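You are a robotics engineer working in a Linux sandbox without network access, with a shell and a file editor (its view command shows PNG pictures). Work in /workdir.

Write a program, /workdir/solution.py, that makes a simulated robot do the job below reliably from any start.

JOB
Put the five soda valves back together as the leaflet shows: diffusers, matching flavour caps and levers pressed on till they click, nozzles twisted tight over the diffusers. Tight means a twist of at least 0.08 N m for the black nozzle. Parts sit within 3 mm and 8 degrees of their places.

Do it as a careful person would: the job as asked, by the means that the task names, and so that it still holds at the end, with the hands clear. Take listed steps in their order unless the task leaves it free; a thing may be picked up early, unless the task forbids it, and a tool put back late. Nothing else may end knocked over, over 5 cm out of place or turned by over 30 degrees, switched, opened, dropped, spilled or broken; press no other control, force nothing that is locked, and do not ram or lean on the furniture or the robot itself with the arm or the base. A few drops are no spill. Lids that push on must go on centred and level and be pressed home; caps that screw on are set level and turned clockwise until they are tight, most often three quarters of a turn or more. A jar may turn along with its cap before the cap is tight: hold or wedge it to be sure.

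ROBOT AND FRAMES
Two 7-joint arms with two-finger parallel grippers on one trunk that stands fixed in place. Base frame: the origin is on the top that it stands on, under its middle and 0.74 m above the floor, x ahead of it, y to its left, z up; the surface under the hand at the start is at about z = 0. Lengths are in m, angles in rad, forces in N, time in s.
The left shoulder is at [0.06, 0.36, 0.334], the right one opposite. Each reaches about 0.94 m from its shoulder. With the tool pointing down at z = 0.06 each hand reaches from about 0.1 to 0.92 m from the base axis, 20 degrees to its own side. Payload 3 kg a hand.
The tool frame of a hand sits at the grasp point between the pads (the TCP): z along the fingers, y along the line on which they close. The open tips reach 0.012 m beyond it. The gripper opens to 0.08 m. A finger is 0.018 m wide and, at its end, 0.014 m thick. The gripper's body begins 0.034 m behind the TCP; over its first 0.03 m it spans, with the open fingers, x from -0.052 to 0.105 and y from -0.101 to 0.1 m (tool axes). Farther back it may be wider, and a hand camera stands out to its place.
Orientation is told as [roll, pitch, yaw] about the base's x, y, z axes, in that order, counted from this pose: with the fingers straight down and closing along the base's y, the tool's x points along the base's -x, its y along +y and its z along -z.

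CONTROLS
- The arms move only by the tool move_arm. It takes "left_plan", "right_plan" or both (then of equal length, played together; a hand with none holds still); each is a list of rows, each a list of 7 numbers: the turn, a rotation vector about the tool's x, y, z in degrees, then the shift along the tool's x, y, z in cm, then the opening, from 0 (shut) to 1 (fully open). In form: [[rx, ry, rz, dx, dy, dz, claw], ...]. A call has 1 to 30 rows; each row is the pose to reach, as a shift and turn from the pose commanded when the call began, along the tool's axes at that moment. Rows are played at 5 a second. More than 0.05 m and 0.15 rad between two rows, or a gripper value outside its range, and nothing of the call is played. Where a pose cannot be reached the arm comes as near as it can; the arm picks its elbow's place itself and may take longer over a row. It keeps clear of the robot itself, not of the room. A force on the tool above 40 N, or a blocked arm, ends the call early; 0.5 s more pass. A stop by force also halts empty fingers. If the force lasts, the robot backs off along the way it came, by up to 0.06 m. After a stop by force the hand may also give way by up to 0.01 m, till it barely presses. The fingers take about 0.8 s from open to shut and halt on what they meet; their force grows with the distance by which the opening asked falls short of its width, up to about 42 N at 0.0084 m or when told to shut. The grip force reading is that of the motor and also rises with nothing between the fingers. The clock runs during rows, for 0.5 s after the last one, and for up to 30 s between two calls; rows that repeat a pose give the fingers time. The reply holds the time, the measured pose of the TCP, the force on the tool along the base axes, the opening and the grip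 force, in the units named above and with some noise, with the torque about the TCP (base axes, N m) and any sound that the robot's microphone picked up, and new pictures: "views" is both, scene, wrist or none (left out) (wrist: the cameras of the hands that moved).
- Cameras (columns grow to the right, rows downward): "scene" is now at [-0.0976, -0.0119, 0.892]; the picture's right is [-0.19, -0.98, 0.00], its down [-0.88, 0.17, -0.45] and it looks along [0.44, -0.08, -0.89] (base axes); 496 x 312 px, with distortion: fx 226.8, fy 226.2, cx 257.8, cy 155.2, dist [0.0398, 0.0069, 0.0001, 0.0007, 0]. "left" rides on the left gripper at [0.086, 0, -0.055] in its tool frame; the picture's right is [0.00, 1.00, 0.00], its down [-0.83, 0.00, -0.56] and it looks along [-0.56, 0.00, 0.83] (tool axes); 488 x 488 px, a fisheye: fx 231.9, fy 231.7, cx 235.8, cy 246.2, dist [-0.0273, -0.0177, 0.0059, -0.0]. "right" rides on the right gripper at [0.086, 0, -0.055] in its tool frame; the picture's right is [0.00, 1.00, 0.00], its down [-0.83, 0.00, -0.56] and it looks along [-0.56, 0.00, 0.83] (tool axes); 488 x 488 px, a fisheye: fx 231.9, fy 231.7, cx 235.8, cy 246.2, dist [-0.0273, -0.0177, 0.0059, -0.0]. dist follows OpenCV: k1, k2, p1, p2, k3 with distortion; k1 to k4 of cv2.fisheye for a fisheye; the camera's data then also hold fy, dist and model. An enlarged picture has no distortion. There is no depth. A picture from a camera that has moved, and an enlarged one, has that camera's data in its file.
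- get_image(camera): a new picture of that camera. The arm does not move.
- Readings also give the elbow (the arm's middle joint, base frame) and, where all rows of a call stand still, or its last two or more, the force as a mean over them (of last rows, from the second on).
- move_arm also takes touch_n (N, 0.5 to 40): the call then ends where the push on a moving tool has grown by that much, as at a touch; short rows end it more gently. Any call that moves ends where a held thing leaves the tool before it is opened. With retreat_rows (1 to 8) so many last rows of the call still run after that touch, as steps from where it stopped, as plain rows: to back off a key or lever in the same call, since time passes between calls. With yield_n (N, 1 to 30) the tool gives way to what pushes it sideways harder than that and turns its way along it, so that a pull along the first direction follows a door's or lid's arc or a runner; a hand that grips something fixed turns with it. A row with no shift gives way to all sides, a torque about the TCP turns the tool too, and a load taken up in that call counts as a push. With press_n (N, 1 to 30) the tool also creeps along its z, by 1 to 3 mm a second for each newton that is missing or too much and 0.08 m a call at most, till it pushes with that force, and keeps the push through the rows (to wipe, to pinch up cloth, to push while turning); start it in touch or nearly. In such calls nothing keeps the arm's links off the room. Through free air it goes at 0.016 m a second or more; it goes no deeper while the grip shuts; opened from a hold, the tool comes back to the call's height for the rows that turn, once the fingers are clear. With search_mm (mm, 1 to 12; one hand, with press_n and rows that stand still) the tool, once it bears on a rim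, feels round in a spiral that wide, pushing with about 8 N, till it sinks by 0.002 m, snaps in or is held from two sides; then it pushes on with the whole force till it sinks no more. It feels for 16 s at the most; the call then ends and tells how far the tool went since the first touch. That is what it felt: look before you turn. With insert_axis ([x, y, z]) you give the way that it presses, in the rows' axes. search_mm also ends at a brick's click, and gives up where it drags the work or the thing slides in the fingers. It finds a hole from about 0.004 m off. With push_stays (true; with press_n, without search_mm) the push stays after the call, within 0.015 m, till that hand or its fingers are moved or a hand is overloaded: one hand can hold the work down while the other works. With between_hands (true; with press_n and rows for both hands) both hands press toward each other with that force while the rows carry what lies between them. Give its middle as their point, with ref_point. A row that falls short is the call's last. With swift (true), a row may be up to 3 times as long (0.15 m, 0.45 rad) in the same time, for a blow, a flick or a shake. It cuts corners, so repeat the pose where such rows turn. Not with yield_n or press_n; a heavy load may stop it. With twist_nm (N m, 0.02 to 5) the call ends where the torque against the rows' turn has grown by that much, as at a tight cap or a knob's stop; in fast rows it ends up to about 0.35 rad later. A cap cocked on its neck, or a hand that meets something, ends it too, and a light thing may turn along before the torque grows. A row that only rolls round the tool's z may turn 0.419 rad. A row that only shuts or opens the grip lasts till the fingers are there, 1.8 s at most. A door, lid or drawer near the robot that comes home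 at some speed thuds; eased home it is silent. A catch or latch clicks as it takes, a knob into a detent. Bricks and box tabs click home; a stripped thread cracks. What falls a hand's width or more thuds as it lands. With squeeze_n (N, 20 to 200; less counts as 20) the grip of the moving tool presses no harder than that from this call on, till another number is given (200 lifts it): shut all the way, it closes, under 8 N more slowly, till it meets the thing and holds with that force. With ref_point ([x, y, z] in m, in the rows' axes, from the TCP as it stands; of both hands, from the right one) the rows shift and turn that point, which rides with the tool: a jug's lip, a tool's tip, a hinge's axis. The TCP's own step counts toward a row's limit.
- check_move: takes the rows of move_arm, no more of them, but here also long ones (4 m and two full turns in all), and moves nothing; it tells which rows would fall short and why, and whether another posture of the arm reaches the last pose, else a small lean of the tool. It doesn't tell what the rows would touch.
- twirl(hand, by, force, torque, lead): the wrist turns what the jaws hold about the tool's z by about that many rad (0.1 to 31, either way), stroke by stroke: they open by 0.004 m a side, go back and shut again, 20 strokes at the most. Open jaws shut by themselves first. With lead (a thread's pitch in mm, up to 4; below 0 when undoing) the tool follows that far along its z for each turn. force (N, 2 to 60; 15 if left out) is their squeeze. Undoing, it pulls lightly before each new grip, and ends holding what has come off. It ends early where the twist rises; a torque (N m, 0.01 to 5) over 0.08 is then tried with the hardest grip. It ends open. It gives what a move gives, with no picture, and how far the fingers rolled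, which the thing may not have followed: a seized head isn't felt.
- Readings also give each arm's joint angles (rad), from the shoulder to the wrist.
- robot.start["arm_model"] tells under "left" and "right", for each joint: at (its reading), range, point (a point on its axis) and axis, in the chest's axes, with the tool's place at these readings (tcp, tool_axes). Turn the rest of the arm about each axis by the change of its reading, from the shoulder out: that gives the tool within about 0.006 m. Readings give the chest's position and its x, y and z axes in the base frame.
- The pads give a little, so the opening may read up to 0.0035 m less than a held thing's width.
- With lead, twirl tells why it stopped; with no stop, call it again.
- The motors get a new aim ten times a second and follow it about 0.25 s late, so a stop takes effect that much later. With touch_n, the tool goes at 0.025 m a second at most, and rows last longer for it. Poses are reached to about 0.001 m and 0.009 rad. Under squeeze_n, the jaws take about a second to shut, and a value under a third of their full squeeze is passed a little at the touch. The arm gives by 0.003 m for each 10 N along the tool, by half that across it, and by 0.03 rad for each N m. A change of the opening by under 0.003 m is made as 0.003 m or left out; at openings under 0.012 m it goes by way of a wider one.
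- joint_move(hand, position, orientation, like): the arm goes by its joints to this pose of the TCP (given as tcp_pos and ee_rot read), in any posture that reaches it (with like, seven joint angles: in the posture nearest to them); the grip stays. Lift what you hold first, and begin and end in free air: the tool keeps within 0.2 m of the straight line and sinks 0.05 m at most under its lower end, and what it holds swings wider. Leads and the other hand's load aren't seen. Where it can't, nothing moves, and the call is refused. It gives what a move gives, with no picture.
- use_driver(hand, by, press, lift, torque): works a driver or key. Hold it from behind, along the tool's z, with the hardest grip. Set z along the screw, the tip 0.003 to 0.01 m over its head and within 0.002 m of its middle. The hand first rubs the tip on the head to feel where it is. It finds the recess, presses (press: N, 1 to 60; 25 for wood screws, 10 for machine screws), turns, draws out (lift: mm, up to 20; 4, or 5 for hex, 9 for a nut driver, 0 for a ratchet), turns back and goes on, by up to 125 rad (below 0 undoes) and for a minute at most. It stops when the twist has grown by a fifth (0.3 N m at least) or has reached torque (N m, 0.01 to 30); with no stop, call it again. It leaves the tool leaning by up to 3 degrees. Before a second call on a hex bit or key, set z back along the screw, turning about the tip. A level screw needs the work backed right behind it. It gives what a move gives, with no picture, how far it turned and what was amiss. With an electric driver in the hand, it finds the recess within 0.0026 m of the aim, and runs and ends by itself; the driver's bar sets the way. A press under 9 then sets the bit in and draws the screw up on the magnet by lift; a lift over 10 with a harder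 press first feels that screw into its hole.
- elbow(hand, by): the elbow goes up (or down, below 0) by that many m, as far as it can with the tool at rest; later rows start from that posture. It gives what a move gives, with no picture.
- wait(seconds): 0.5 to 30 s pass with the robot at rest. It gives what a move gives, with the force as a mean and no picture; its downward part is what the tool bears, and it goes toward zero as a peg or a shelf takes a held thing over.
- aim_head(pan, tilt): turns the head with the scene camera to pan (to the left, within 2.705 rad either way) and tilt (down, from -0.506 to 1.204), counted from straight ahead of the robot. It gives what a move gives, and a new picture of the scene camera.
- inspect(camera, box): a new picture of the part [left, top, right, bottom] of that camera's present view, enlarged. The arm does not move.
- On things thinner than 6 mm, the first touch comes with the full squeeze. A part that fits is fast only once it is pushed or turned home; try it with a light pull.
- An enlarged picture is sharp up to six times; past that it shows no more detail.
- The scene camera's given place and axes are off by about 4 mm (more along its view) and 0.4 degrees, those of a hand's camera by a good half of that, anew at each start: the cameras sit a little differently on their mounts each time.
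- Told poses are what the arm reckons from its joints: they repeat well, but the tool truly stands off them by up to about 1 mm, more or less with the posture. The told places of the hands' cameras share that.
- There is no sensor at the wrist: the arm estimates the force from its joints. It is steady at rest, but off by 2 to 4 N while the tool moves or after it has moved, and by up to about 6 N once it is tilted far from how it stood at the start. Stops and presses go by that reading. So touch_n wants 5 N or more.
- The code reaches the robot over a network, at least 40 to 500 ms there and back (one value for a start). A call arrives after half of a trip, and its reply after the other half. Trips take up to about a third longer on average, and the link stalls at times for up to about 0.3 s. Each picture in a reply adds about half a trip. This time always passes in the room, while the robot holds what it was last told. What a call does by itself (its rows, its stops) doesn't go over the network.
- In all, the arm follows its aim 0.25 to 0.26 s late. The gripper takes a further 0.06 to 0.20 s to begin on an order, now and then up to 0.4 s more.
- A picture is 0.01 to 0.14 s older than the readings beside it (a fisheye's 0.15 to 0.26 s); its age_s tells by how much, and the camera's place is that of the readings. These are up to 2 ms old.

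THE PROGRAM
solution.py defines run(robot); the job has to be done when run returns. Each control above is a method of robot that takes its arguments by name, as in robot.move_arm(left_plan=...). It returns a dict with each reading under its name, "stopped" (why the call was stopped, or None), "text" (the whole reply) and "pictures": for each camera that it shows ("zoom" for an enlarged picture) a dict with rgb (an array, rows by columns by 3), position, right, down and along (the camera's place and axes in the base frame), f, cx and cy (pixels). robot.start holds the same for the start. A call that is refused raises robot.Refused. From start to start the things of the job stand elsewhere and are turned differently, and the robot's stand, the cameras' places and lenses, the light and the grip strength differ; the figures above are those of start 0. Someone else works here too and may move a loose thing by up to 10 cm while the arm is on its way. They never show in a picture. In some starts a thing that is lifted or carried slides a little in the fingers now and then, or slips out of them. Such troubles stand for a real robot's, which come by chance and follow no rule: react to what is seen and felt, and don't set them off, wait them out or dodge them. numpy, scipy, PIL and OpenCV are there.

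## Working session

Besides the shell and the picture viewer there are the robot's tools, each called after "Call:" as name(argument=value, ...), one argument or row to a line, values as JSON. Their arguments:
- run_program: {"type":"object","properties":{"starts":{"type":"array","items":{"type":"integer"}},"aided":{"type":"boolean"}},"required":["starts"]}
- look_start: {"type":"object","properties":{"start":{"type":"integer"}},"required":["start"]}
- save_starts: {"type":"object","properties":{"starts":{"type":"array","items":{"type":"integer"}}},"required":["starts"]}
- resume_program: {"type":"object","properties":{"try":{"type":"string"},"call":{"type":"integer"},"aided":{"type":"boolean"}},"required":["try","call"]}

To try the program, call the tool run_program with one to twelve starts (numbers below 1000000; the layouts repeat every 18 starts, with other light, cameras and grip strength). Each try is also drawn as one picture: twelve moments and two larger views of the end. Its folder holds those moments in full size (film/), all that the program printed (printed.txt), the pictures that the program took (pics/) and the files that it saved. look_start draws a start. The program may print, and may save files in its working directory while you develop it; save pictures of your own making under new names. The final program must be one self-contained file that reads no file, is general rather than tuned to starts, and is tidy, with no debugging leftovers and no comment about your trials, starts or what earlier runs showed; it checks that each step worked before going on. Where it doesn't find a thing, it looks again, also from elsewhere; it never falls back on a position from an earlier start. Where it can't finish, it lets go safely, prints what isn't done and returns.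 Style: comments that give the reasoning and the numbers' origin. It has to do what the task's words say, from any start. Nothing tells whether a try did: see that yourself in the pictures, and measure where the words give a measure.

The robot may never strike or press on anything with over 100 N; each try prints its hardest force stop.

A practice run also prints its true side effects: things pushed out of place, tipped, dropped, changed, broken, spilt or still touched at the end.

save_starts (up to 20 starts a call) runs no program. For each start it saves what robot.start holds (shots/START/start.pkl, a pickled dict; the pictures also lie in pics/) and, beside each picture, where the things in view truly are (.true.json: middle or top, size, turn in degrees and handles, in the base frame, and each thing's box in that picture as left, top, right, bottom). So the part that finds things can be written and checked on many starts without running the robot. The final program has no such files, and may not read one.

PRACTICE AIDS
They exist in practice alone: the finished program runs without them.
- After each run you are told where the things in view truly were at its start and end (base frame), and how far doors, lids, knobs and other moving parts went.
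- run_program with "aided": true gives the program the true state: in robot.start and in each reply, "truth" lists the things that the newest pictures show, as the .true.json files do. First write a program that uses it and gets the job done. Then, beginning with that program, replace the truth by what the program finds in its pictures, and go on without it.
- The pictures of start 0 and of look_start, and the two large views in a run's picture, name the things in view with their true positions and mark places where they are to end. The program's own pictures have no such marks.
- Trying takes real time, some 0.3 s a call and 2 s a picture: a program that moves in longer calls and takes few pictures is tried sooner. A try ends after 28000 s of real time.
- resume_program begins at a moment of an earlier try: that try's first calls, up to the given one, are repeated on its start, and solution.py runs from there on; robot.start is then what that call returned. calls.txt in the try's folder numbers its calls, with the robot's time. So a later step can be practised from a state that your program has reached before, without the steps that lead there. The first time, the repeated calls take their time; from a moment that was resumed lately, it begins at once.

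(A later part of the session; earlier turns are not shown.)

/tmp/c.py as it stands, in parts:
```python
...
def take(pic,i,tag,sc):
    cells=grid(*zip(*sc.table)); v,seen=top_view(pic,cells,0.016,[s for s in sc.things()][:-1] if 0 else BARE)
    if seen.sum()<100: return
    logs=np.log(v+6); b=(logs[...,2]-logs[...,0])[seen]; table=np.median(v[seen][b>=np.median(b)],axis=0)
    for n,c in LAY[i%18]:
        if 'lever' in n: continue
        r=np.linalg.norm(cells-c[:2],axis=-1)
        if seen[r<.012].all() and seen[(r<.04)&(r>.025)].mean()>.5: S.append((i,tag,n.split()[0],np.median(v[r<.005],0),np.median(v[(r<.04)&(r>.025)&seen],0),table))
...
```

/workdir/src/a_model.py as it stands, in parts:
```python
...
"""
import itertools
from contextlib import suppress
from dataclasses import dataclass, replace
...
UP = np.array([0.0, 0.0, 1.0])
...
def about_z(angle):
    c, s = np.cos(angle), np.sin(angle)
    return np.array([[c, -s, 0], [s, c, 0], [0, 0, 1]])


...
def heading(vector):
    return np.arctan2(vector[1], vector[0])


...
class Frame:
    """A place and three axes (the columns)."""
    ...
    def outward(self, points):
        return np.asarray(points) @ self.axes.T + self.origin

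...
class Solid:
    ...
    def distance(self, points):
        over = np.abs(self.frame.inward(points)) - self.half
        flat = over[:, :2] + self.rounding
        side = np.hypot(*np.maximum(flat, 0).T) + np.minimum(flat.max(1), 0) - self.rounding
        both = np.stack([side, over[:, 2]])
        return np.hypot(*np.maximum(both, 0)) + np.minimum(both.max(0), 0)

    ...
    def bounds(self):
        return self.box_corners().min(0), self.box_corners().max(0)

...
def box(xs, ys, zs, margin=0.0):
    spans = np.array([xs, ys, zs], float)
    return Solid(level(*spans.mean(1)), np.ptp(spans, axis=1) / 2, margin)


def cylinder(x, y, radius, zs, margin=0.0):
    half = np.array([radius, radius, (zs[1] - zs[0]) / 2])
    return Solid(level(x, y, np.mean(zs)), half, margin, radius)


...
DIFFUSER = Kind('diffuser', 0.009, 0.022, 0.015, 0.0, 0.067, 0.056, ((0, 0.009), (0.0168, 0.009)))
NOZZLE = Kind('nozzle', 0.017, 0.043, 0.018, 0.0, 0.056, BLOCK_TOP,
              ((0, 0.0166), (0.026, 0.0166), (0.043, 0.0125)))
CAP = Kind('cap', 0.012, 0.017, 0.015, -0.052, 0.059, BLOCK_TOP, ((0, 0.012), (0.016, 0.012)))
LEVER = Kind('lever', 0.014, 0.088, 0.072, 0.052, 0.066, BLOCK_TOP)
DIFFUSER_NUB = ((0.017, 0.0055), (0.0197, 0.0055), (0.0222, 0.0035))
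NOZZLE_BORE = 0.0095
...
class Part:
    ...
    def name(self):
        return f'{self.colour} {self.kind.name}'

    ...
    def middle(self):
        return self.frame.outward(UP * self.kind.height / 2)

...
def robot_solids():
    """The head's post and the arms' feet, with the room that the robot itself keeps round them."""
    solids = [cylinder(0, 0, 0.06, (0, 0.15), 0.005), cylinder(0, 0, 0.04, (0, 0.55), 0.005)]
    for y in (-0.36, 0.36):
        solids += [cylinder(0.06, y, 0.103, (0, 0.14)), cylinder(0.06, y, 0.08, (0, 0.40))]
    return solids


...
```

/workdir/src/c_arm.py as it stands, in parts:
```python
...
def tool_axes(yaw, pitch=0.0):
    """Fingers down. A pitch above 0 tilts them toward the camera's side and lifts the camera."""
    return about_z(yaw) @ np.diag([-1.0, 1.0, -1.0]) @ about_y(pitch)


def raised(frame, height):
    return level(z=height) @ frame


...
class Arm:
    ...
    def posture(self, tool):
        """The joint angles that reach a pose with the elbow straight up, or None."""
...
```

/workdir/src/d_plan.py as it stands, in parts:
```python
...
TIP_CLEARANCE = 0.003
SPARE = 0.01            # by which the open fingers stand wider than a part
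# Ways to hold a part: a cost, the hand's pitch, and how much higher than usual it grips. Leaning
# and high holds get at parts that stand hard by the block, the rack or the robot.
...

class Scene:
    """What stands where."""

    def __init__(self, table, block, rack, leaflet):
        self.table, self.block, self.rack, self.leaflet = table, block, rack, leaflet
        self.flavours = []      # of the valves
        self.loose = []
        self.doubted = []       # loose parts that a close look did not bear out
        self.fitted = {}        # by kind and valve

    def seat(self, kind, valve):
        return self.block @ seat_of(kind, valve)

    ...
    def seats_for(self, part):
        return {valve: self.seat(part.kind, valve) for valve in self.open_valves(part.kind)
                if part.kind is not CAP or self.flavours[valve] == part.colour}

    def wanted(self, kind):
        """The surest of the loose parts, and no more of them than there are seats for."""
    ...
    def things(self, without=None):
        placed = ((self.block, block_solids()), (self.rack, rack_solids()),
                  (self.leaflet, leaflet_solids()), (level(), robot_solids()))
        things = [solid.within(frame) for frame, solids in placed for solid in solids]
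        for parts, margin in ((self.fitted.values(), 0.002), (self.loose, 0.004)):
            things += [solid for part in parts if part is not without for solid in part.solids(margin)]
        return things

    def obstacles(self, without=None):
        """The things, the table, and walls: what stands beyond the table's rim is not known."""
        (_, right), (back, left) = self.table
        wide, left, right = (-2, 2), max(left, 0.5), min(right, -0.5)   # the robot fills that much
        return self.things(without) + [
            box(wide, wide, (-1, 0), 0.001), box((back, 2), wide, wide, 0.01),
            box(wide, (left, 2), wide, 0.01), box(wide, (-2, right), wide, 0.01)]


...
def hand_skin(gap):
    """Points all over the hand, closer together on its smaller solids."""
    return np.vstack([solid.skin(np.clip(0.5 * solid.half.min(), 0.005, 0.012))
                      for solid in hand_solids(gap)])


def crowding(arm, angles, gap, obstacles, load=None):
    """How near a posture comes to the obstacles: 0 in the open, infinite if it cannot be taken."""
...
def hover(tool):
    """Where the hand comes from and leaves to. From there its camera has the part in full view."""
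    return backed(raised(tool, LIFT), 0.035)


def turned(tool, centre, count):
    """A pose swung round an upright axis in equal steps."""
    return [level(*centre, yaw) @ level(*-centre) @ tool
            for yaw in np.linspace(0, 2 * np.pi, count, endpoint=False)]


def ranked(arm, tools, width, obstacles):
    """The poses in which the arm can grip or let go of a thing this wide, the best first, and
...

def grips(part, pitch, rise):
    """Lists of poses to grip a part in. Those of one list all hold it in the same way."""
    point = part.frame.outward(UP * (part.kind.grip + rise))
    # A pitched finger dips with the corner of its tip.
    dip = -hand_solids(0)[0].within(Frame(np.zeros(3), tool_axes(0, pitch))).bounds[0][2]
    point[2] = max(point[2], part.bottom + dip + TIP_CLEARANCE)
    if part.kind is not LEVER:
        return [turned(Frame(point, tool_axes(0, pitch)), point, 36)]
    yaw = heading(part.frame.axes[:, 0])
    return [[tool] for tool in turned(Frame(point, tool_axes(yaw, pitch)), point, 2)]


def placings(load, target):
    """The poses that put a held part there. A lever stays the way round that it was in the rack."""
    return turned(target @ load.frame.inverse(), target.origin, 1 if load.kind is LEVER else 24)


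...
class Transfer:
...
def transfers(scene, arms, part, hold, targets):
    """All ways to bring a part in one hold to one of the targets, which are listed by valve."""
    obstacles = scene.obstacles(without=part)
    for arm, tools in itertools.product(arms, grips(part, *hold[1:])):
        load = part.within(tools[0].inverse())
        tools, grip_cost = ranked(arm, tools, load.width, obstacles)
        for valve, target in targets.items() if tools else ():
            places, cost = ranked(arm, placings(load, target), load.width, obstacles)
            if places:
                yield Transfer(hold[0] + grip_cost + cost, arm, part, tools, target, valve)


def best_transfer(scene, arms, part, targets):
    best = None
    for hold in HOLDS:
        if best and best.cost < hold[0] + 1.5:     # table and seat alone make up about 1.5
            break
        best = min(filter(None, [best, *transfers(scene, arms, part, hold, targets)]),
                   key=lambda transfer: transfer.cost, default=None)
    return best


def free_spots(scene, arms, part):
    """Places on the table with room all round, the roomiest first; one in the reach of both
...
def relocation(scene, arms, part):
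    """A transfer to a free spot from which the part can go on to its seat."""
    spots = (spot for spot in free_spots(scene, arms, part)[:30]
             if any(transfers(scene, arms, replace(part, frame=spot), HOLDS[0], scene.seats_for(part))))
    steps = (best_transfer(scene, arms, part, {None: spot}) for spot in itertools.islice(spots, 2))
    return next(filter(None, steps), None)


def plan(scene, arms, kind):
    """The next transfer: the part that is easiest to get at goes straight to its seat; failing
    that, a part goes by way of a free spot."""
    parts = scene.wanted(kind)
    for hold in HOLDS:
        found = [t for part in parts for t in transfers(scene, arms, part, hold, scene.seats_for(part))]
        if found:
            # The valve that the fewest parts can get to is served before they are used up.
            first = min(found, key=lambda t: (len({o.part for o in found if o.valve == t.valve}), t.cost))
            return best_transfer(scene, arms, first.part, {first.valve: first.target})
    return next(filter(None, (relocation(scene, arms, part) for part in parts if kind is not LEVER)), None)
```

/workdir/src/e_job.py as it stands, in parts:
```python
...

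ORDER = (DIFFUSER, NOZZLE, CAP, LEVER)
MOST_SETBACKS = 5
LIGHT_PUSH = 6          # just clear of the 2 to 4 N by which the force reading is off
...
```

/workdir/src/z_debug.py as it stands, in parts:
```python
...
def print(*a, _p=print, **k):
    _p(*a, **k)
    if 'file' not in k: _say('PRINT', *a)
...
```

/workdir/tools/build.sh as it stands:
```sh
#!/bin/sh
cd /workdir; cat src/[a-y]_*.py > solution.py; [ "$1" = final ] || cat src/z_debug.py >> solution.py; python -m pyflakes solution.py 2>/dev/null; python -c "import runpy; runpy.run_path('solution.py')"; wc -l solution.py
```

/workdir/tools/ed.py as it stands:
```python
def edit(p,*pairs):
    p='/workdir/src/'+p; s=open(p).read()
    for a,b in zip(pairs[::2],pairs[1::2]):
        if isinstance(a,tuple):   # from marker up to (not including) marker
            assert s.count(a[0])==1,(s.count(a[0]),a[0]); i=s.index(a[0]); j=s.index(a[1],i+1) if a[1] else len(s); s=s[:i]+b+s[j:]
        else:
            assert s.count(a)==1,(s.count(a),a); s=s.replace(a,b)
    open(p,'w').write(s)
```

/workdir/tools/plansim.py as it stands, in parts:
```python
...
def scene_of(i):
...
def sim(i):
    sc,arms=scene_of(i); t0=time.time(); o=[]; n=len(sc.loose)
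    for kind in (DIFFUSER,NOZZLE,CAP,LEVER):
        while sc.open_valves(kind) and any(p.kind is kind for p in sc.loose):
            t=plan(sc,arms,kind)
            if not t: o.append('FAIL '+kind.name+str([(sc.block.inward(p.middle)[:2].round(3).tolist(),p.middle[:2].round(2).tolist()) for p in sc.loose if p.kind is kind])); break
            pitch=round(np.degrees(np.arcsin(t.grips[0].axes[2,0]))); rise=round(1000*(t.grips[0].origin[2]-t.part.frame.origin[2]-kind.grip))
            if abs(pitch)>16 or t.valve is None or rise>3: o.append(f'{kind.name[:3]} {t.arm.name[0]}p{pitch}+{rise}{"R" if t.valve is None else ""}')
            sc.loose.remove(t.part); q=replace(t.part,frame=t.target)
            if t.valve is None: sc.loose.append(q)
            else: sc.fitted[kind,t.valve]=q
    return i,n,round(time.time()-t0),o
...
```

View /tmp/a.png

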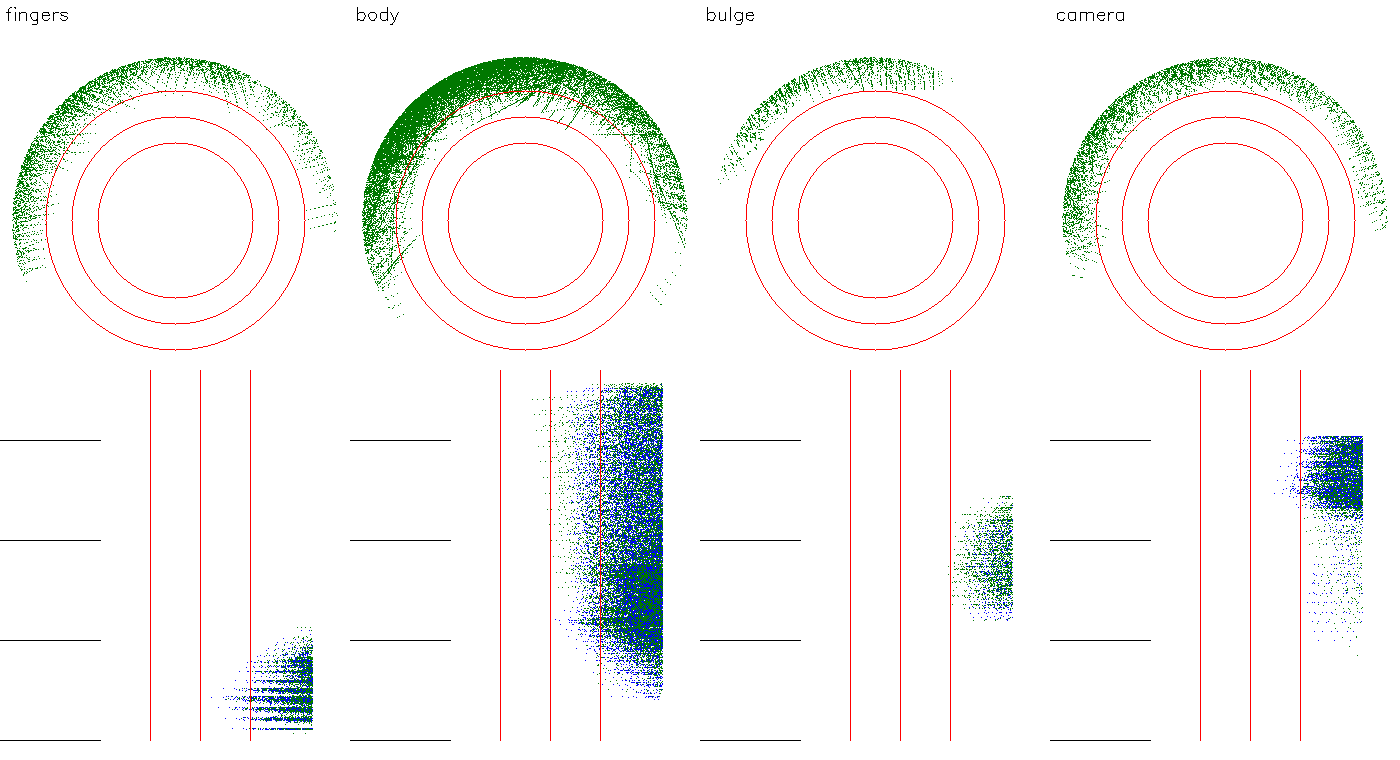

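```bash
cd /workdir && cat > /tmp/q.py <<'E'
exec(open('/workdir/tools/plansim.py').read().split("def sim")[0])
D=pickle.load(open('runs/020_start10/probe.pkl','rb'))
L=[]
for c,o,a,t in D:
    if 'no clear' in t: continue
    d=o[:2]-c; L.append((round(np.hypot(*d),3),'own' if c[1]>0 else 'x',round(np.degrees(heading(d))),'p',round(np.degrees(np.arcsin(a[2,0]))),'cam',round(np.degrees(heading(a[:,0])-heading(d)))%360,'' if 'short' not in t else 'alt'))
for l in sorted(L)[:22]: print(*l,end=' | ')
print()
sc,arms=scene_of(10)
# least radius by my model, for own / crossing arm, per direction
table=[box((-2,2),(-2,2),(-1,0),0.001)]
def solids(R): return robot_solids()[:2]+[s for y in(-.36,.36) for s in (cylinder(.06,y,R,(0,.14)),cylinder(.06,y,.075,(0,.4)))]+table
S=solids(0.099)
def best(ang):
    o=[]
    for arm in arms:
      f=None
      for r in np.arange(.10,.2,.004):
        p=np.array([.06+r*np.cos(ang),.36+r*np.sin(ang),0])
        for pitch,z in((-36,.018),(-28,.018),(-16,.017),(0,.015),(40,.018),(48,.018),(56,.021)):
            for dy in np.radians([0,-10,10,-20,20,-30,30]):
              for flip in (0,np.pi):
                t=Frame(p+z*UP,tool_axes(ang+dy+flip,np.radians(pitch)))
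                if crowding(arm,arm.posture(t),.034,S)<np.inf: f=(round(r,3),pitch)
        if f: break
      o.append(f and '%.3f p%d'%f)
    return round(np.degrees(ang)),o
from multiprocessing import Pool
for r in Pool(2).map(best,np.radians([-100,-80,-60,-40,-20,0,20,40,60,80])): print(r)
E
export OMP_NUM_THREADS=1; python3 /tmp/q.py
```

```text
0.109 own 49 p 57 cam 195  | 0.114 own 36 p 57 cam 177  | 0.115 own -77 p 57 cam 179 alt | 0.116 own 45 p 55 cam 228  | 0.117 own 61 p 57 cam 153  | 0.117 own 74 p 53 cam 205 alt | 0.118 own 72 p 52 cam 215 alt | 0.118 own 81 p 53 cam 195 alt | 0.118 own 94 p 54 cam 182 alt | 0.12 own -23 p 57 cam 179  | 0.12 own 9 p 56 cam 154  | 0.121 own -31 p 56 cam 184  | 0.121 own -2 p 54 cam 164  | 0.121 x 79 p 57 cam 156  | 0.122 own 13 p 55 cam 213  | 0.122 own 44 p 54 cam 163  | 0.122 own 55 p 51 cam 213  | 0.122 own 70 p 52 cam 179  | 0.122 own 88 p 50 cam 193 alt | 0.122 own 94 p 47 cam 155 alt | 0.123 own -52 p 56 cam 175  | 0.123 own 39 p 52 cam 233  | 
(-100, ['0.144 p40', None])
(-80, ['0.116 p56', '0.128 p56'])
(-60, ['0.116 p56', '0.116 p56'])
(-40, ['0.116 p56', '0.116 p56'])
(-20, ['0.116 p56', '0.116 p56'])
(0, ['0.116 p56', '0.116 p56'])
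(20, ['0.116 p56', None])
(40, ['0.116 p56', None])
(60, ['0.116 p56', None])
(80, ['0.116 p56', None])
```

```bash
cd /workdir/tools && python3 - <<'E'
from ed import edit
edit('a_model.py',"cylinder(0.06, y, 0.103, (0, 0.14)), cylinder(0.06, y, 0.08, (0, 0.40))","cylinder(0.06, y, 0.099, (0, 0.14)), cylinder(0.06, y, 0.078, (0, 0.40))",
"import itertools\n","import copy\nimport itertools\n",
"DIFFUSER_NUB = ","ORDER = (DIFFUSER, NOZZLE, CAP, LEVER)      # the leaflet's\nDIFFUSER_NUB = ")
edit('e_job.py',"ORDER = (DIFFUSER, NOZZLE, CAP, LEVER)\n","")
edit('d_plan.py',
("# Ways to hold a part","\n\nclass Scene"),
'''

@dataclass(frozen=True, order=True)
class Hold:
    """A way to hold a part. Leaning and high holds get at parts that stand hard by other things."""
    cost: float
    pitch: float        # degrees
    rise: float = 0.0   # how much higher than usual the fingers grip
    short: float = 0.0  # and how far short of the part's axis


HOLDS = sorted(Hold(abs(pitch - 1) / 16 + rise / 0.003, pitch, rise)
               for pitch in range(-16, 49, 8) for rise in (0, 0.003, 0.007))
# These take a part with the pads' corners only, which does for moving it to a better place.
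SLIGHT_HOLDS = [Hold(6, -24), Hold(6, -32), Hold(6, 56, short=0.004), Hold(8, 56, short=0.008),
                *(Hold(8, pitch, 0.0095) for pitch in range(-16, 41, 8))]
''',
("        wide, left, right","\n\n@cache"),
'''        wide, low = (-2, 2), (-2, 0.35)
        # High up there is at least the room that the resting arms take.
        return self.things(without) + [
            box(wide, wide, (-1, 0), 0.001), box((back, 2), wide, wide, 0.01),
            box(wide, (left, 2), low, 0.01), box(wide, (max(left, 0.5), 2), wide, 0.01),
            box(wide, (-2, right), low, 0.01), box(wide, (-2, min(right, -0.5)), wide, 0.01)]

    def after(self, kind):
        """The scene as it will be when all parts up to this kind are on the block."""
        later, done = copy.copy(self), ORDER[:ORDER.index(kind) + 1]
        later.fitted = {seat: Part(seat[0], '', self.seat(*seat)) for seat in itertools.product(done, range(5))}
        later.loose = [part for part in self.loose if part.kind is LEVER]
        return later
''',
("def grips(","def placings"),
'''def grips(part, hold):
    """Lists of poses to grip a part in. Those of one list all hold it in the same way."""
    yaw = heading(part.frame.axes[:, 0]) if part.kind is LEVER else 0.0
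    point = part.frame.outward(UP * (part.kind.grip + hold.rise))
    tool = Frame(point - about_z(yaw)[:, 0] * hold.short, tool_axes(yaw, np.radians(hold.pitch)))
    # A leaning hand dips with a corner.
    lowest = tool.outward(hand_skin(0))[:, 2].min()
    tool = raised(tool, max(part.bottom + TIP_CLEARANCE - lowest, 0))
    return [[tool] for tool in turned(tool, point, 2)] if part.kind is LEVER else [turned(tool, point, 36)]


def can_grip(scene, arms, part):
    obstacles = scene.obstacles(without=part)
    return any(ranked(arm, tools, part.width, obstacles)[0]
               for hold in HOLDS for tools in grips(part, hold) for arm in arms)


''',
"grips(part, *hold[1:])","grips(part, hold)","Transfer(hold[0] +","Transfer(hold.cost +",
"def best_transfer(scene, arms, part, targets):\n    best = None\n    for hold in HOLDS:","def best_transfer(scene, arms, part, holds, targets):\n    best = None\n    for hold in holds:",
"hold[0] + 1.5","hold.cost + 1.5",
"best_transfer(scene, arms, part, {None: spot})","best_transfer(scene, arms, part, HOLDS + SLIGHT_HOLDS, {None: spot})",
("def plan(",None),
'''def straight_to_a_seat(scene, arms, parts):
    """A transfer of the part that is easiest to get at."""
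    for hold in HOLDS:
        found = [t for part in parts for t in transfers(scene, arms, part, hold, scene.seats_for(part))]
        if found:
            # The valve that the fewest parts can get to is served before they are used up.
            first = min(found, key=lambda t: (len({o.part for o in found if o.valve == t.valve}), t.cost))
            return best_transfer(scene, arms, first.part, HOLDS, {first.valve: first.target})
    return None


def plan(scene, arms, kind):
    """The next transfer on the way to getting all parts of a kind on, or None."""
    def options():
        # Parts that would be out of reach when their turn comes are moved while there is room.
        for later in (DIFFUSER, NOZZLE, CAP):
            yield from (relocation(scene, arms, part) for part in scene.wanted(later)
                        if not can_grip(scene.after(later), arms, part))
        parts = scene.wanted(kind)
        yield straight_to_a_seat(scene, arms, parts)
        # What is left has to change hands, or is hemmed in by a neighbour.
        movable = [part for other in (DIFFUSER, NOZZLE, CAP) for part in scene.wanted(other)]
        apart = {other: min((np.linalg.norm(other.middle - part.middle) for part in parts), default=1)
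                 for other in movable}
        yield from (relocation(scene, arms, other) for other in sorted(apart, key=apart.get) if apart[other] < 0.12)

    return next(filter(None, options()), None)
''')
E
cd ..; sed -i 's/rise=round(1000\*(t.grips\[0\].origin\[2\]-t.part.frame.origin\[2\]-kind.grip))/rise=round(1000*(t.grips[0].origin[2]-t.part.frame.origin[2]-t.part.kind.grip))/; s/{kind.name\[:3\]} {t.arm/{t.part.kind.name[:3]} {t.arm/' tools/plansim.py; export OMP_NUM_THREADS=1 OPENBLAS_NUM_THREADS=1; timeout 570 python3 tools/plansim.py "[0,7,12,13,14,15,16,17]"
```

```text
(0, 20, 84, ['noz rp8+0R', 'dif lp0+7', 'cap rp32+3R'])
(7, 20, 93, ['dif rp-32+3R', 'cap rp24+2', 'cap lp24+2'])
(12, 20, 260, ['noz lp48+7', 'cap lp8+7', 'FAIL cap[([-0.221, -0.306], [0.14, -0.44])]'])
(13, 20, 83, ['noz lp24+0', 'noz lp32+0', 'cap lp32+3', 'cap lp48+3'])
(14, 20, 106, ['cap rp24+2R', 'cap lp-8+1R', 'cap rp0+0R', 'cap rp8+1R'])
(15, 20, 90, ['dif lp56+6R', 'cap rp0+7'])
(16, 20, 97, ['noz lp24+0R', 'dif rp48+3', 'cap lp24+2'])
(17, 20, 82, ['noz lp24+0', 'cap rp40+3', 'cap rp48+3'])
```

```bash
cd /workdir && cat > tools/why.py <<'E'
exec(open('/workdir/tools/plansim.py').read().split("def sim")[0])
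def why(sc,arms,part,n=6):
    obs=sc.obstacles(without=part); L=[]
    for hold in HOLDS+SLIGHT_HOLDS:
        for k,t in enumerate(grips(part,hold)[0]):
            sk=hand_skin(round(part.width+SPARE,3)); P=t.outward(sk); lo,hi=P.min(0)-.02,P.max(0)+.02
            d=[((s.distance(P)-s.margin),j) for j,s in enumerate(obs) if (s.bounds[0]<hi).all() and (s.bounds[1]>lo).all()]
            dd,j=min(d,key=lambda x:x[0].min())
            if dd.min()>-.008:
                reach=''.join(a.name[0] for a in arms if a.posture(t) is not None and a.posture(hover(t)) is not None)
                free=''.join(a.name[0] for a in arms if ranked(a,[t],part.width,obs)[0]) if dd.min()>0 else ''
                if reach: L.append((round(dd.min()*1000,1),hold.pitch,hold.rise,hold.short,k*10,reach,free,str(sk[dd.argmin()].round(3)),str(obs[j].frame.origin.round(2))))
    for l in sorted(L)[::-1][:n]: print('   ',*l)
if __name__=='__main__':
    sc,arms=scene_of(int(sys.argv[1])); part=min(sc.loose,key=lambda p:np.linalg.norm(p.middle[:2]-eval(sys.argv[2]))); print(part.middle); why(sc,arms,part)
    print([s.origin[:2] for s in free_spots(sc,arms,part)[:4]])
E
python3 tools/why.py 12 "[.14,-.44]"
```

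```text
[ 0.144  -0.436   0.0085]
    -3.8 56 0.0 0.004 320 r  [0.01  0.017 0.012] [ 0.06 -0.36  0.07]
    -5.6 56 0.0 0.004 310 r  [ 0.01  -0.017  0.012] [ 0.06 -0.36  0.07]
    -7.1 56 0.0 0.004 330 r  [0.01  0.022 0.012] [ 0.06 -0.36  0.07]
    -7.7 56 0.0 0.008 320 r  [0.01  0.017 0.012] [ 0.06 -0.36  0.07]
[array([0.37, 0.35]), array([0.4 , 0.35]), array([0.4 , 0.32]), array([ 0.19, -0.64])]
```

```bash
cd /workdir && sed -i 's/tool = Frame(point - about_z(yaw)/tool = Frame(point + about_z(yaw)/' src/d_plan.py && python3 tools/why.py 12 "[.14,-.44]"; tools/build.sh; (export OMP_NUM_THREADS=1 OPENBLAS_NUM_THREADS=1; nohup python3 tools/plansim.py "range(18,58)" > /tmp/plansim.txt 2>&1 &)
```

```text
[ 0.144  -0.436   0.0085]
    2.0 56 0.0 0.008 330 r r [-0.053 -0.018 -0.046] [ 0.   0.  -0.5]
    2.0 56 0.0 0.008 320 r r [-0.053 -0.018 -0.046] [ 0.   0.  -0.5]
    2.0 56 0.0 0.008 310 r r [-0.053 -0.018 -0.046] [ 0.   0.  -0.5]
    2.0 56 0.0 0.008 300 r r [-0.053 -0.018 -0.046] [ 0.   0.  -0.5]
    2.0 56 0.0 0.004 320 r r [-0.053 -0.018 -0.046] [ 0.   0.  -0.5]
    2.0 56 0.0 0.004 310 r r [-0.053 -0.018 -0.046] [ 0.   0.  -0.5]
[array([0.37, 0.35]), array([0.4 , 0.35]), array([0.4 , 0.32]), array([ 0.19, -0.64])]
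1559 solution.py
```

Call:
run_program(
  starts=[18,25,30,33,50,23],
  aided=true,
)

```text
start 18: the program ran to its end; ended at 1148 s after 692 calls; force stops 0; side effects: none; picture: runs/021_start18/film.png
truly, at the start (base frame, m): white diffuser middle [0.347, 0.097, 0.011], turned -175.0 degrees; white diffuser middle [0.278, -0.041, 0.011], turned -128.0 degrees; white diffuser middle [0.594, 0.296, 0.011], turned 70.0 degrees; white diffuser middle [0.493, -0.026, 0.011], turned 111.0 degrees; white diffuser middle [0.472, 0.039, 0.011], turned -174.0 degrees; black nozzle middle [0.39, 0.275, 0.022], turned -32.0 degrees; black nozzle middle [0.264, 0.014, 0.022], turned -69.0 degrees; black nozzle middle [0.32, 0.166, 0.022], turned -40.0 degrees; black nozzle middle [0.17, 0.027, 0.022], turned 72.0 degrees; black nozzle middle [0.484, -0.176, 0.022], turned 136.0 degrees; brown flavour cap middle [0.272, -0.472, 0.009], turned -142.0 degrees; orange flavour cap middle [0.512, -0.323, 0.009], turned 150.0 degrees; blue flavour cap middle [0.342, -0.353, 0.009], turned -178.0 degrees; green flavour cap middle [0.247, -0.219, 0.009], turned 23.0 degrees; red flavour cap middle [0.365, -0.476, 0.009], turned 130.0 degrees; cup lever middle [0.425, -0.405, 0.05], turned -90.0 degrees
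truly, at the end (base frame, m): white diffuser middle [0.365, -0.13, 0.067], turned -126.0 degrees; black nozzle middle [0.365, 0.006, 0.072], turned 106.0 degrees; black nozzle middle [0.365, -0.266, 0.072], turned -141.0 degrees; black nozzle middle [0.365, -0.062, 0.072], turned 96.0 degrees; black nozzle middle [0.365, -0.13, 0.072], turned -137.0 degrees; black nozzle middle [0.365, -0.198, 0.072], turned 18.0 degrees; brown flavour cap middle [0.313, 0.006, 0.059], turned 39.0 degrees; orange flavour cap middle [0.313, -0.062, 0.059], turned -60.0 degrees; blue flavour cap middle [0.313, -0.13, 0.059], turned 75.0 degrees; green flavour cap middle [0.313, -0.198, 0.059], turned 8.0 degrees; red flavour cap middle [0.313, -0.266, 0.059], turned 100.0 degrees; cup lever middle [0.417, -0.062, 0.094], turned -90.0 degrees; cup lever middle [0.417, -0.13, 0.094], turned -90.0 degrees; cup lever middle [0.417, -0.266, 0.094], turned -90.0 degrees; cup lever middle [0.417, 0.006, 0.094], turned -90.0 degrees; cup lever middle [0.417, -0.198, 0.094], turned -90.0 degrees
Looking again: the white diffuser is not where it was
calls 692 clock 1148.0 real 1030

start 25: the program ran to its end; ended at 1239 s after 680 calls; force stops 0; side effects: none; picture: runs/021_start25/film.png
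truly, at the start (base frame, m): white diffuser middle [0.251, -0.016, 0.011], turned 3.0 degrees; white diffuser middle [0.455, 0.333, 0.011], turned 75.0 degrees; white diffuser middle [0.27, 0.115, 0.011], turned 149.0 degrees; white diffuser middle [0.183, 0.333, 0.011], turned 33.0 degrees; white diffuser middle [0.506, 0.113, 0.011], turned 7.0 degrees; black nozzle middle [0.378, 0.43, 0.022], turned -35.0 degrees; black nozzle middle [0.267, 0.379, 0.022], turned 120.0 degrees; black nozzle middle [0.163, 0.155, 0.022], turned -26.0 degrees; black nozzle middle [0.518, 0.36, 0.022], turned -65.0 degrees; black nozzle middle [0.259, 0.254, 0.022], turned -47.0 degrees; brown flavour cap middle [0.206, -0.277, 0.009], turned 138.0 degrees; orange flavour cap middle [0.266, -0.192, 0.009], turned 125.0 degrees; blue flavour cap middle [0.476, -0.163, 0.009], turned 55.0 degrees; green flavour cap middle [0.546, -0.34, 0.009], turned -22.0 degrees; red flavour cap middle [0.281, -0.293, 0.009], turned 6.0 degrees; cup lever middle [0.425, -0.305, 0.05], turned -90.0 degrees
truly, at the end (base frame, m): white diffuser middle [0.365, 0.038, 0.067], turned 168.0 degrees; white diffuser middle [0.365, 0.106, 0.067], turned 21.0 degrees; black nozzle middle [0.365, -0.098, 0.072], turned -18.0 degrees; black nozzle middle [0.365, 0.038, 0.072], turned 31.0 degrees; black nozzle middle [0.365, 0.106, 0.072], turned -161.0 degrees; black nozzle middle [0.365, -0.166, 0.072], turned 148.0 degrees; black nozzle middle [0.365, -0.03, 0.072], turned 59.0 degrees; brown flavour cap middle [0.313, 0.106, 0.059], turned -41.0 degrees; orange flavour cap middle [0.313, 0.038, 0.059], turned 123.0 degrees; blue flavour cap middle [0.313, -0.03, 0.059], turned -110.0 degrees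; green flavour cap middle [0.313, -0.098, 0.059], turned 114.0 degrees; red flavour cap middle [0.313, -0.166, 0.059], turned -24.0 degrees; cup lever middle [0.417, 0.106, 0.094], turned -90.0 degrees; cup lever middle [0.417, -0.03, 0.094], turned -90.0 degrees; cup lever middle [0.417, -0.166, 0.094], turned -90.0 degrees; cup lever middle [0.417, 0.038, 0.094], turned -90.0 degrees
calls 680 clock 1238.6 real 1133

start 30: the program ran to its end; ended at 1098 s after 646 calls; force stops 0; side effects: none; picture: runs/021_start30/film.png
truly, at the start (base frame, m): white diffuser middle [0.544, 0.048, 0.011], turned 13.0 degrees; white diffuser middle [0.411, 0.08, 0.011], turned 124.0 degrees; white diffuser middle [0.223, 0.004, 0.011], turned -86.0 degrees; white diffuser middle [0.56, 0.297, 0.011], turned 69.0 degrees; white diffuser middle [0.244, 0.245, 0.011], turned 159.0 degrees; black nozzle middle [0.342, 0.208, 0.022], turned -92.0 degrees; black nozzle middle [0.198, -0.056, 0.022], turned -92.0 degrees; black nozzle middle [0.269, -0.057, 0.022], turned 25.0 degrees; black nozzle middle [0.456, 0.218, 0.022], turned -1.0 degrees; black nozzle middle [0.651, 0.14, 0.022], turned 8.0 degrees; brown flavour cap middle [0.3, -0.455, 0.009], turned -92.0 degrees; orange flavour cap middle [0.2, -0.195, 0.009], turned -133.0 degrees; blue flavour cap middle [0.274, -0.312, 0.009], turned -175.0 degrees; red flavour cap middle [0.497, -0.573, 0.009], turned 130.0 degrees; cup lever middle [0.425, -0.405, 0.05], turned -90.0 degrees; cup lever middle [0.425, -0.465, 0.05], turned -90.0 degrees
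truly, at the end (base frame, m): white diffuser middle [0.365, -0.198, 0.067], turned 28.0 degrees; white diffuser middle [0.365, 0.006, 0.067], turned 34.0 degrees; white diffuser middle [0.365, -0.13, 0.067], turned 138.0 degrees; white diffuser middle [0.365, -0.266, 0.067], turned 69.0 degrees; white diffuser middle [0.365, -0.062, 0.067], turned 144.0 degrees; black nozzle middle [0.365, 0.006, 0.072], turned 59.0 degrees; black nozzle middle [0.365, -0.13, 0.072], turned 31.0 degrees; black nozzle middle [0.365, -0.198, 0.072], turned -108.0 degrees; black nozzle middle [0.365, -0.062, 0.072], turned -135.0 degrees; black nozzle middle [0.365, -0.266, 0.074], turned 76.0 degrees; brown flavour cap middle [0.313, 0.006, 0.059], turned 72.0 degrees; orange flavour cap middle [0.313, -0.062, 0.059], turned 48.0 degrees; blue flavour cap middle [0.313, -0.13, 0.059], turned -10.0 degrees; green flavour cap middle [0.313, -0.198, 0.059], turned -42.0 degrees; red flavour cap middle [0.313, -0.266, 0.059], turned -125.0 degrees; cup lever middle [0.417, -0.13, 0.094], turned -90.0 degrees
Looking again: the left arm fell short
Looking again: no lever is in view and in reach
Looking again: no lever is in view and in reach
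Looking again: no lever is in view and in reach
Looking again: no lever is in view and in reach
Not finished: no lever is in view and in reach
calls 646 clock 1082.3 real 1011

start 33: the program ran to its end; ended at 1093 s after 669 calls; force stops 0; side effects: none; picture: runs/021_start33/film.png
truly, at the start (base frame, m): white diffuser middle [0.322, 0.294, 0.011], turned -69.0 degrees; white diffuser middle [0.52, 0.079, 0.011], turned -146.0 degrees; white diffuser middle [0.184, 0.38, 0.011], turned 42.0 degrees; white diffuser middle [0.411, 0.435, 0.011], turned -112.0 degrees; white diffuser middle [0.179, 0.045, 0.011], turned 152.0 degrees; black nozzle middle [0.136, 0.158, 0.022], turned 25.0 degrees; black nozzle middle [0.575, 0.292, 0.022], turned 20.0 degrees; black nozzle middle [0.233, 0.227, 0.022], turned -8.0 degrees; black nozzle middle [0.488, 0.189, 0.022], turned 125.0 degrees; black nozzle middle [0.486, 0.291, 0.022], turned 16.0 degrees; brown flavour cap middle [0.49, -0.202, 0.009], turned -12.0 degrees; orange flavour cap middle [0.494, 0.015, 0.009], turned -152.0 degrees; blue flavour cap middle [0.562, -0.414, 0.009], turned 117.0 degrees; green flavour cap middle [0.499, -0.463, 0.009], turned -129.0 degrees; red flavour cap middle [0.3, -0.3, 0.009], turned -126.0 degrees; cup lever middle [0.425, -0.305, 0.05], turned -90.0 degrees
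truly, at the end (base frame, m): white diffuser middle [0.365, -0.166, 0.067], turned -106.0 degrees; black nozzle middle [0.365, 0.038, 0.072], turned 42.0 degrees; black nozzle middle [0.365, -0.166, 0.072], turned -83.0 degrees; black nozzle middle [0.365, -0.098, 0.072], turned -129.0 degrees; black nozzle middle [0.365, -0.03, 0.074], turned 169.0 degrees; black nozzle middle [0.365, 0.106, 0.072], turned -88.0 degrees; brown flavour cap middle [0.313, 0.106, 0.059], turned -28.0 degrees; orange flavour cap middle [0.313, 0.038, 0.059], turned 12.0 degrees; blue flavour cap middle [0.313, -0.03, 0.059], turned -18.0 degrees; green flavour cap middle [0.313, -0.098, 0.059], turned 97.0 degrees; red flavour cap middle [0.313, -0.166, 0.059], turned -141.0 degrees; cup lever middle [0.417, 0.106, 0.094], turned -90.0 degrees; cup lever middle [0.417, -0.03, 0.094], turned -90.0 degrees; cup lever middle [0.417, -0.166, 0.094], turned -90.0 degrees; cup lever middle [0.417, -0.098, 0.094], turned -90.0 degrees; cup lever middle [0.417, 0.038, 0.094], turned -90.0 degrees
Looking again: the left arm fell short
calls 669 clock 1093.2 real 1043

start 50: the program ran to its end; ended at 116 s after 78 calls; force stops 0; side effects: none; picture: runs/021_start50/film.png
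truly, at the start (base frame, m): white diffuser middle [0.14, 0.042, 0.011], turned -130.0 degrees; white diffuser middle [0.222, 0.254, 0.011], turned 137.0 degrees; white diffuser middle [0.177, -0.186, 0.011], turned -93.0 degrees; white diffuser middle [0.444, 0.184, 0.011], turned 93.0 degrees; white diffuser middle [0.482, -0.001, 0.011], turned -30.0 degrees; black nozzle middle [0.247, 0.144, 0.022], turned -15.0 degrees; black nozzle middle [0.17, -0.024, 0.022], turned 42.0 degrees; black nozzle middle [0.364, 0.08, 0.022], turned -22.0 degrees; black nozzle middle [0.448, 0.091, 0.022], turned 90.0 degrees; black nozzle middle [0.241, -0.011, 0.022], turned 0.0 degrees; brown flavour cap middle [0.411, -0.44, 0.009], turned 109.0 degrees; orange flavour cap middle [0.206, -0.329, 0.009], turned 26.0 degrees; blue flavour cap middle [0.551, -0.562, 0.009], turned 43.0 degrees; green flavour cap middle [0.249, -0.67, 0.009], turned -32.0 degrees; red flavour cap middle [0.449, -0.278, 0.009], turned 95.0 degrees; cup lever middle [0.375, -0.505, 0.05], turned -90.0 degrees
truly, at the end (base frame, m): white diffuser middle [0.14, 0.042, 0.011], turned -130.0 degrees; white diffuser middle [0.222, 0.254, 0.011], turned 137.0 degrees; white diffuser middle [0.177, -0.186, 0.011], turned -93.0 degrees; black nozzle middle [0.247, 0.144, 0.022], turned -15.0 degrees; black nozzle middle [0.17, -0.024, 0.022], turned 42.0 degrees; black nozzle middle [0.364, 0.08, 0.022], turned -22.0 degrees; black nozzle middle [0.448, 0.091, 0.022], turned 90.0 degrees; black nozzle middle [0.241, -0.011, 0.022], turned 0.0 degrees; brown flavour cap middle [0.411, -0.44, 0.009], turned 109.0 degrees; orange flavour cap middle [0.206, -0.329, 0.009], turned 26.0 degrees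; blue flavour cap middle [0.551, -0.562, 0.009], turned 43.0 degrees; green flavour cap middle [0.249, -0.67, 0.009], turned -32.0 degrees; red flavour cap middle [0.449, -0.278, 0.009], turned 95.0 degrees; cup lever middle [0.375, -0.505, 0.05], turned -90.0 degrees; cup lever middle [0.375, -0.565, 0.05], turned -90.0 degrees; cup lever middle [0.375, -0.625, 0.05], turned -90.0 degrees
Looking again: the left arm fell short
Not finished: the left arm finds no clear way
calls 77 clock 115.8 real 158

start 23: the program ran to its end; ended at 773 s after 465 calls; force stops 0; side effects: none; picture: runs/021_start23/film.png
truly, at the start (base frame, m): white diffuser middle [0.484, 0.051, 0.011], turned -58.0 degrees; white diffuser middle [0.263, 0.199, 0.011], turned 179.0 degrees; white diffuser middle [0.35, 0.261, 0.011], turned 47.0 degrees; white diffuser middle [0.217, 0.306, 0.011], turned -89.0 degrees; black nozzle middle [0.187, -0.063, 0.022], turned -68.0 degrees; black nozzle middle [0.24, 0.378, 0.022], turned 179.0 degrees; black nozzle middle [0.51, -0.17, 0.022], turned 123.0 degrees; black nozzle middle [0.32, 0.364, 0.022], turned 67.0 degrees; black nozzle middle [0.453, 0.304, 0.022], turned -57.0 degrees; brown flavour cap middle [0.437, -0.358, 0.009], turned 164.0 degrees; orange flavour cap middle [0.236, -0.151, 0.009], turned -136.0 degrees; blue flavour cap middle [0.543, -0.362, 0.009], turned -152.0 degrees; green flavour cap middle [0.18, -0.14, 0.009], turned -158.0 degrees; red flavour cap middle [0.191, -0.294, 0.009], turned 33.0 degrees; cup lever middle [0.425, -0.405, 0.05], turned -90.0 degrees; cup lever middle [0.425, -0.465, 0.05], turned -90.0 degrees
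truly, at the end (base frame, m): black nozzle middle [0.365, -0.198, 0.072], turned 70.0 degrees; black nozzle middle [0.365, -0.062, 0.072], turned 74.0 degrees; black nozzle middle [0.365, -0.266, 0.072], turned -86.0 degrees; black nozzle middle [0.365, -0.13, 0.072], turned -172.0 degrees; black nozzle middle [0.365, 0.006, 0.072], turned 95.0 degrees; orange flavour cap middle [0.313, -0.062, 0.059], turned -135.0 degrees; blue flavour cap middle [0.313, -0.13, 0.059], turned -168.0 degrees; green flavour cap middle [0.313, -0.198, 0.059], turned -143.0 degrees; red flavour cap middle [0.191, -0.294, 0.009], turned 33.0 degrees; cup lever middle [0.425, -0.405, 0.05], turned -90.0 degrees; cup lever middle [0.425, -0.465, 0.05], turned -90.0 degrees; cup lever middle [0.425, -0.525, 0.05], turned -90.0 degrees; cup lever middle [0.485, -0.435, 0.05], turned -90.0 degrees; cup lever middle [0.485, -0.495, 0.05], turned -90.0 degrees
Looking again: the left arm does not get there
Not finished: the left arm finds no clear way
calls 462 clock 772.7 real 731
```

```bash
cd /workdir; for s in 30 33; do grep -h -A3 twirl runs/021_start$s/trace.txt | grep "twirl\|seated" | sed -E "s/\{.*\} //; s/ j3 [-0-9.]+ el [0-9.]+//; s/'stopped.*rose to//; s/black nozzle \[[^]]*\]//; s/axis.*vs/vs/; s/, / /g" | cut -c1-170; done;  cat /tmp/plansim.txt | grep FAIL; wc -l /tmp/plansim.txt
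```

```text
[281 480s]    . twirl l [0.3652 -0.1976 0.0708] [-0.002 0.005 -2.84] [-0.9 -0.3 -1.3] 0.051 ['fingers rolled: 3.299' 'strokes: 3'  the torque asked for
[284 483s] fit_seated  sup 0.90 moved [ 0.1 -0.2  0. ] vs truth [-0.6 -0.3  0. ] tilt 0 black nozzle 0.2s
[319 562s]    . twirl r [0.3642 0.0056 0.0689] [0.0 0.014 0.171] [-1.0 -0.5 0.7] 0.0503 ['fingers rolled: 3.019' 'strokes: 3'  the torque asked for
[322 565s] fit_seated  sup 0.78 moved [ 0.  -0.   0.4] vs truth [-0.2 -0.5 -0. ] tilt 0 black nozzle 0.2s
[352 636s]    . twirl r [0.3652 -0.0623 0.0697] [-0.003 -0.008 0.25] [1.0 0.3 -0.5] 0.0511 ['fingers rolled: 3.368' 'strokes: 3'  the torque asked for
[355 639s] fit_seated  sup 0.84 moved [ 0.  -0.   0.3] vs truth [-0.1 -0.6 -0.1] tilt 0 black nozzle 0.2s
[387 704s]    . twirl l [0.3648 -0.1298 0.0708] [0.005 0.003 2.902] [-0.2 0.6 -3.0] 0.0498 ['fingers rolled: 3.229' 'strokes: 3'  the torque asked for
[390 707s] fit_seated  sup 0.93 moved [0.  0.1 0.3] vs truth [-0.7 -0.3  0.1] tilt 0 black nozzle 0.2s
[265 418s]    . twirl l [0.3651 -0.1661 0.0712] [0.002 0.0 -1.85] [-0.4 -0.3 0.6] 0.0501 ['fingers rolled: 2.985' 'strokes: 3'  the torque asked for
[268 421s] fit_seated  sup 0.84 moved [ 0.4 -0.1 -0.3] vs truth [0.4 0.7 0. ] tilt 0 black nozzle 0.2s
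[303 505s]    . twirl r [0.3651 0.1058 0.0692] [0.002 -0.01 0.281] [0.6 1.4 -1.2] 0.0502 ['fingers rolled: 3.299' 'strokes: 3'  the torque asked for
[306 508s] fit_seated  sup 0.82 moved [ 0.  -0.2  0.5] vs truth [-0.7  0.3 -0. ] tilt 0 black nozzle 0.2s
[372 650s]    . twirl r [0.365 -0.0978 0.0694] [0.002 -0.005 0.869] [0.6 -0.7 -0.8] 0.0502 ['fingers rolled: 2.88' 'strokes: 4'  the torque asked for
[375 652s] fit_seated  sup 0.85 moved [-0.2  0.2  0. ] vs truth [-0.7  0.7 -0.1] tilt 0 black nozzle 0.2s
[405 725s]    . twirl r [0.3648 0.0384 0.0698] [-0.003 -0.002 1.721] [0.3 -0.3 -2.1] 0.0511 ['fingers rolled: 3.334' 'strokes: 4'  the torque asked for
[408 728s] fit_seated  sup 0.88 moved [0. 0. 0.] vs truth [-0.7  0.4 -0.5] tilt 0 black nozzle 0.3s
(23, 20, 483, ['dif lp32+3', 'cap rp24+2', 'FAIL cap[([0.211, -0.226], [0.58, -0.36])]'])
21 /tmp/plansim.txt
```

```bash
cd /workdir && for s in 30 33 50 23; do echo == $s; grep -h -B7 -m1 "PRINT" runs/021_start$s/trace.txt | sed -E 's/([0-9]\.[0-9]{3})[0-9]+/\1/g; s/, / /g; s/  +/ /g; s/out of reach.*arm can//' | grep -v "fit_\|locate\|find_" | cut -c1-200; done; grep -h "find_levers\|locate" runs/021_start30/trace.txt | tail -4 | cut -c1-200
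```

```text
== 30
[237 389s] . move_ l {'touch_n': 12} [0.363 -0.266 0.08] [0.0 0.002 0.611] [-0.8 0.2 -1.9] 0.033 j3 0.016 el 0.503 
[238 390s] . move_ l {'touch_n': 12} [0.364 -0.267 0.080] [-0.005 -0.005 0.609] [-0.1 0.3 -2.5] 0.033 j3 0.01 el 0.502 
[239 392s] . move_ l {'press_n': 6} [0.364 -0.265 0.072] [-0.009 -0.005 0.611] [-1.8 7.6 3.6] 0.032 j3 0.01 el 0.499 
[240 398s] . move_ l {'press_n': 10 'search_mm': 4} [0.364 -0.265 0.072] [-0.009 -0.005 0.609] [-2.3 2.3 -2.7] 0.032 j3 0.01 el 0.5 ['the left tool went since the first touch: [0.0 0.0 0.0]' 'stopped 
[241 400s] . move_ l {'press_n': 8} [0.364 -0.265 0.072] [-0.011 -0.005 0.609] [-4.5 6.6 6.0] 0.032 j3 0.01 el 0.5 
[242 402s] . move_ l [0.364 -0.265 0.072] [-0.011 -0.004 0.609] [-1.8 1.7 -4.1] 0.043 j3 0.01 el 0.5 
[243 403s] . move_ l [0.365 -0.265 0.132] [-0.012 -0.003 0.609] [0.3 2.8 -3.3] 0.043 j3 0.012 el 0.529 
[243 403s] PRINT Looking again: the left arm fell short
== 33
[325 540s] . move_ l {'touch_n': 12} [0.365 -0.029 0.101] [0.002 -0.007 0.789] [1.1 -0.1 2.5] 0.033 j3 0.04 el 0.616 
[326 542s] . move_ l {'touch_n': 12} [0.365 -0.029 0.079] [-0.003 0.0 0.789] [0.8 1.6 2.7] 0.033 j3 0.04 el 0.607 
[327 545s] . move_ l {'press_n': 6} [0.365 -0.029 0.071] [-0.003 0.0 0.789] [0.0 1.0 2.6] 0.033 j3 0.038 el 0.603 
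[328 562s] . move_ l {'press_n': 10 'search_mm': 4} [0.365 -0.029 0.070] [-0.003 -0.002 0.782] [7.6 17.7 12.0] 0.033 j3 0.035 el 0.601 ['the left tool went since the first touch: [0.0 -0.000 -0.000]']
[329 564s] . move_ l [0.365 -0.029 0.070] [-0.003 -0.002 0.782] [0.3 1.6 3.0] 0.044 j3 0.035 el 0.601 
[330 565s] . move_ l [0.361 -0.033 0.132] [-0.004 -0.002 0.773] [0.7 -0.5 -0.3] 0.044 j3 0.051 el 0.628 
[330 565s] PRINT Looking again: the left arm fell short
== 50
[66 96s] . joint l [0.489 0.001 0.414] [-0.225 0.049 -1.622] [1.0 0.1 -0.6] 0.033 j3 0.019 el 0.635 
[66 96s] REFUSED joint_move [0.212 -0.327 0.080] it found no way there; nothing moved
[68 103s] . move_ l [0.355 -0.248 0.210] [-0.103 -0.129 -2.595] [1.7 -0.6 -1.1] 0.033 j3 0.288 el 0.555 
[70 108s] . move_ l [0.213 -0.328 0.080] [0.0 -0.138 3.14] [0.4 -0.2 -0.1] 0.033 j3 0.564 el 0.470 
[74 112s] . move_ l [0.207 -0.330 0.046] [-0.002 -0.139 -3.14] [0.9 -0.8 0.0] 0.033 j3 1.534 el 0.284 
[75 113s] . move_ l {'touch_n': 12} [0.207 -0.330 0.046] [-0.002 -0.139 -3.14] [0.9 -0.8 0.2] 0.033 j3 1.532 el 0.284 ["left hand : row 1 (row 1: the arm would meet the robot's body; short by 0.03 m a
[75 113s] PRINT Looking again: the left arm fell short
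== 23
[452 758s] . move_ l [0.196 -0.289 0.080] [-0.005 -0.141 -2.613] [1.7 -1.3 -1.6] 0.034 j3 0.379 el 0.521 
[454 759s] CHECK left hand would fall short: row 1 2 (row 1: the arm would meet the robot's body; short by 0.016 m and 0.0 rad; no clear posture reaches the last pose from here; it does with the tool 
[454 759s] REFUSED joint_move [0.196 -0.289 0.080] it found no way there; nothing moved
[456 764s] . move_ l [0.196 -0.290 0.080] [-0.007 -0.142 -2.613] [-0.7 -0.5 -1.6] 0.034 j3 0.38 el 0.521 
[456 764s] REFUSED joint_move [0.194 -0.287 0.080] it found no way there; nothing moved
[458 768s] . move_ l [0.194 -0.286 0.080] [0.005 -0.139 -2.098] [1.1 -2.4 -1.7] 0.034 j3 1.34 el 0.360 
[460 770s] CHECK left hand would fall short: row 1 2 (row 1: the arm would meet the robot's body; short by 0.02 m and 0.0 rad; no clear posture reaches the last pose from here; it does with the tool t
[460 770s] PRINT Looking again: the left arm does not get there
[642 1082s] locate [ 0.454 -0.464  0.   ] 0.026 0.69 1.2s
[642 1082s] find_levers [array([ 0.483, -0.433])] 0.1s
[646 1082s] locate [ 0.454 -0.464  0.   ] 0.026 0.68 1.1s
[646 1082s] find_levers [array([ 0.483, -0.433])] 0.1s
```

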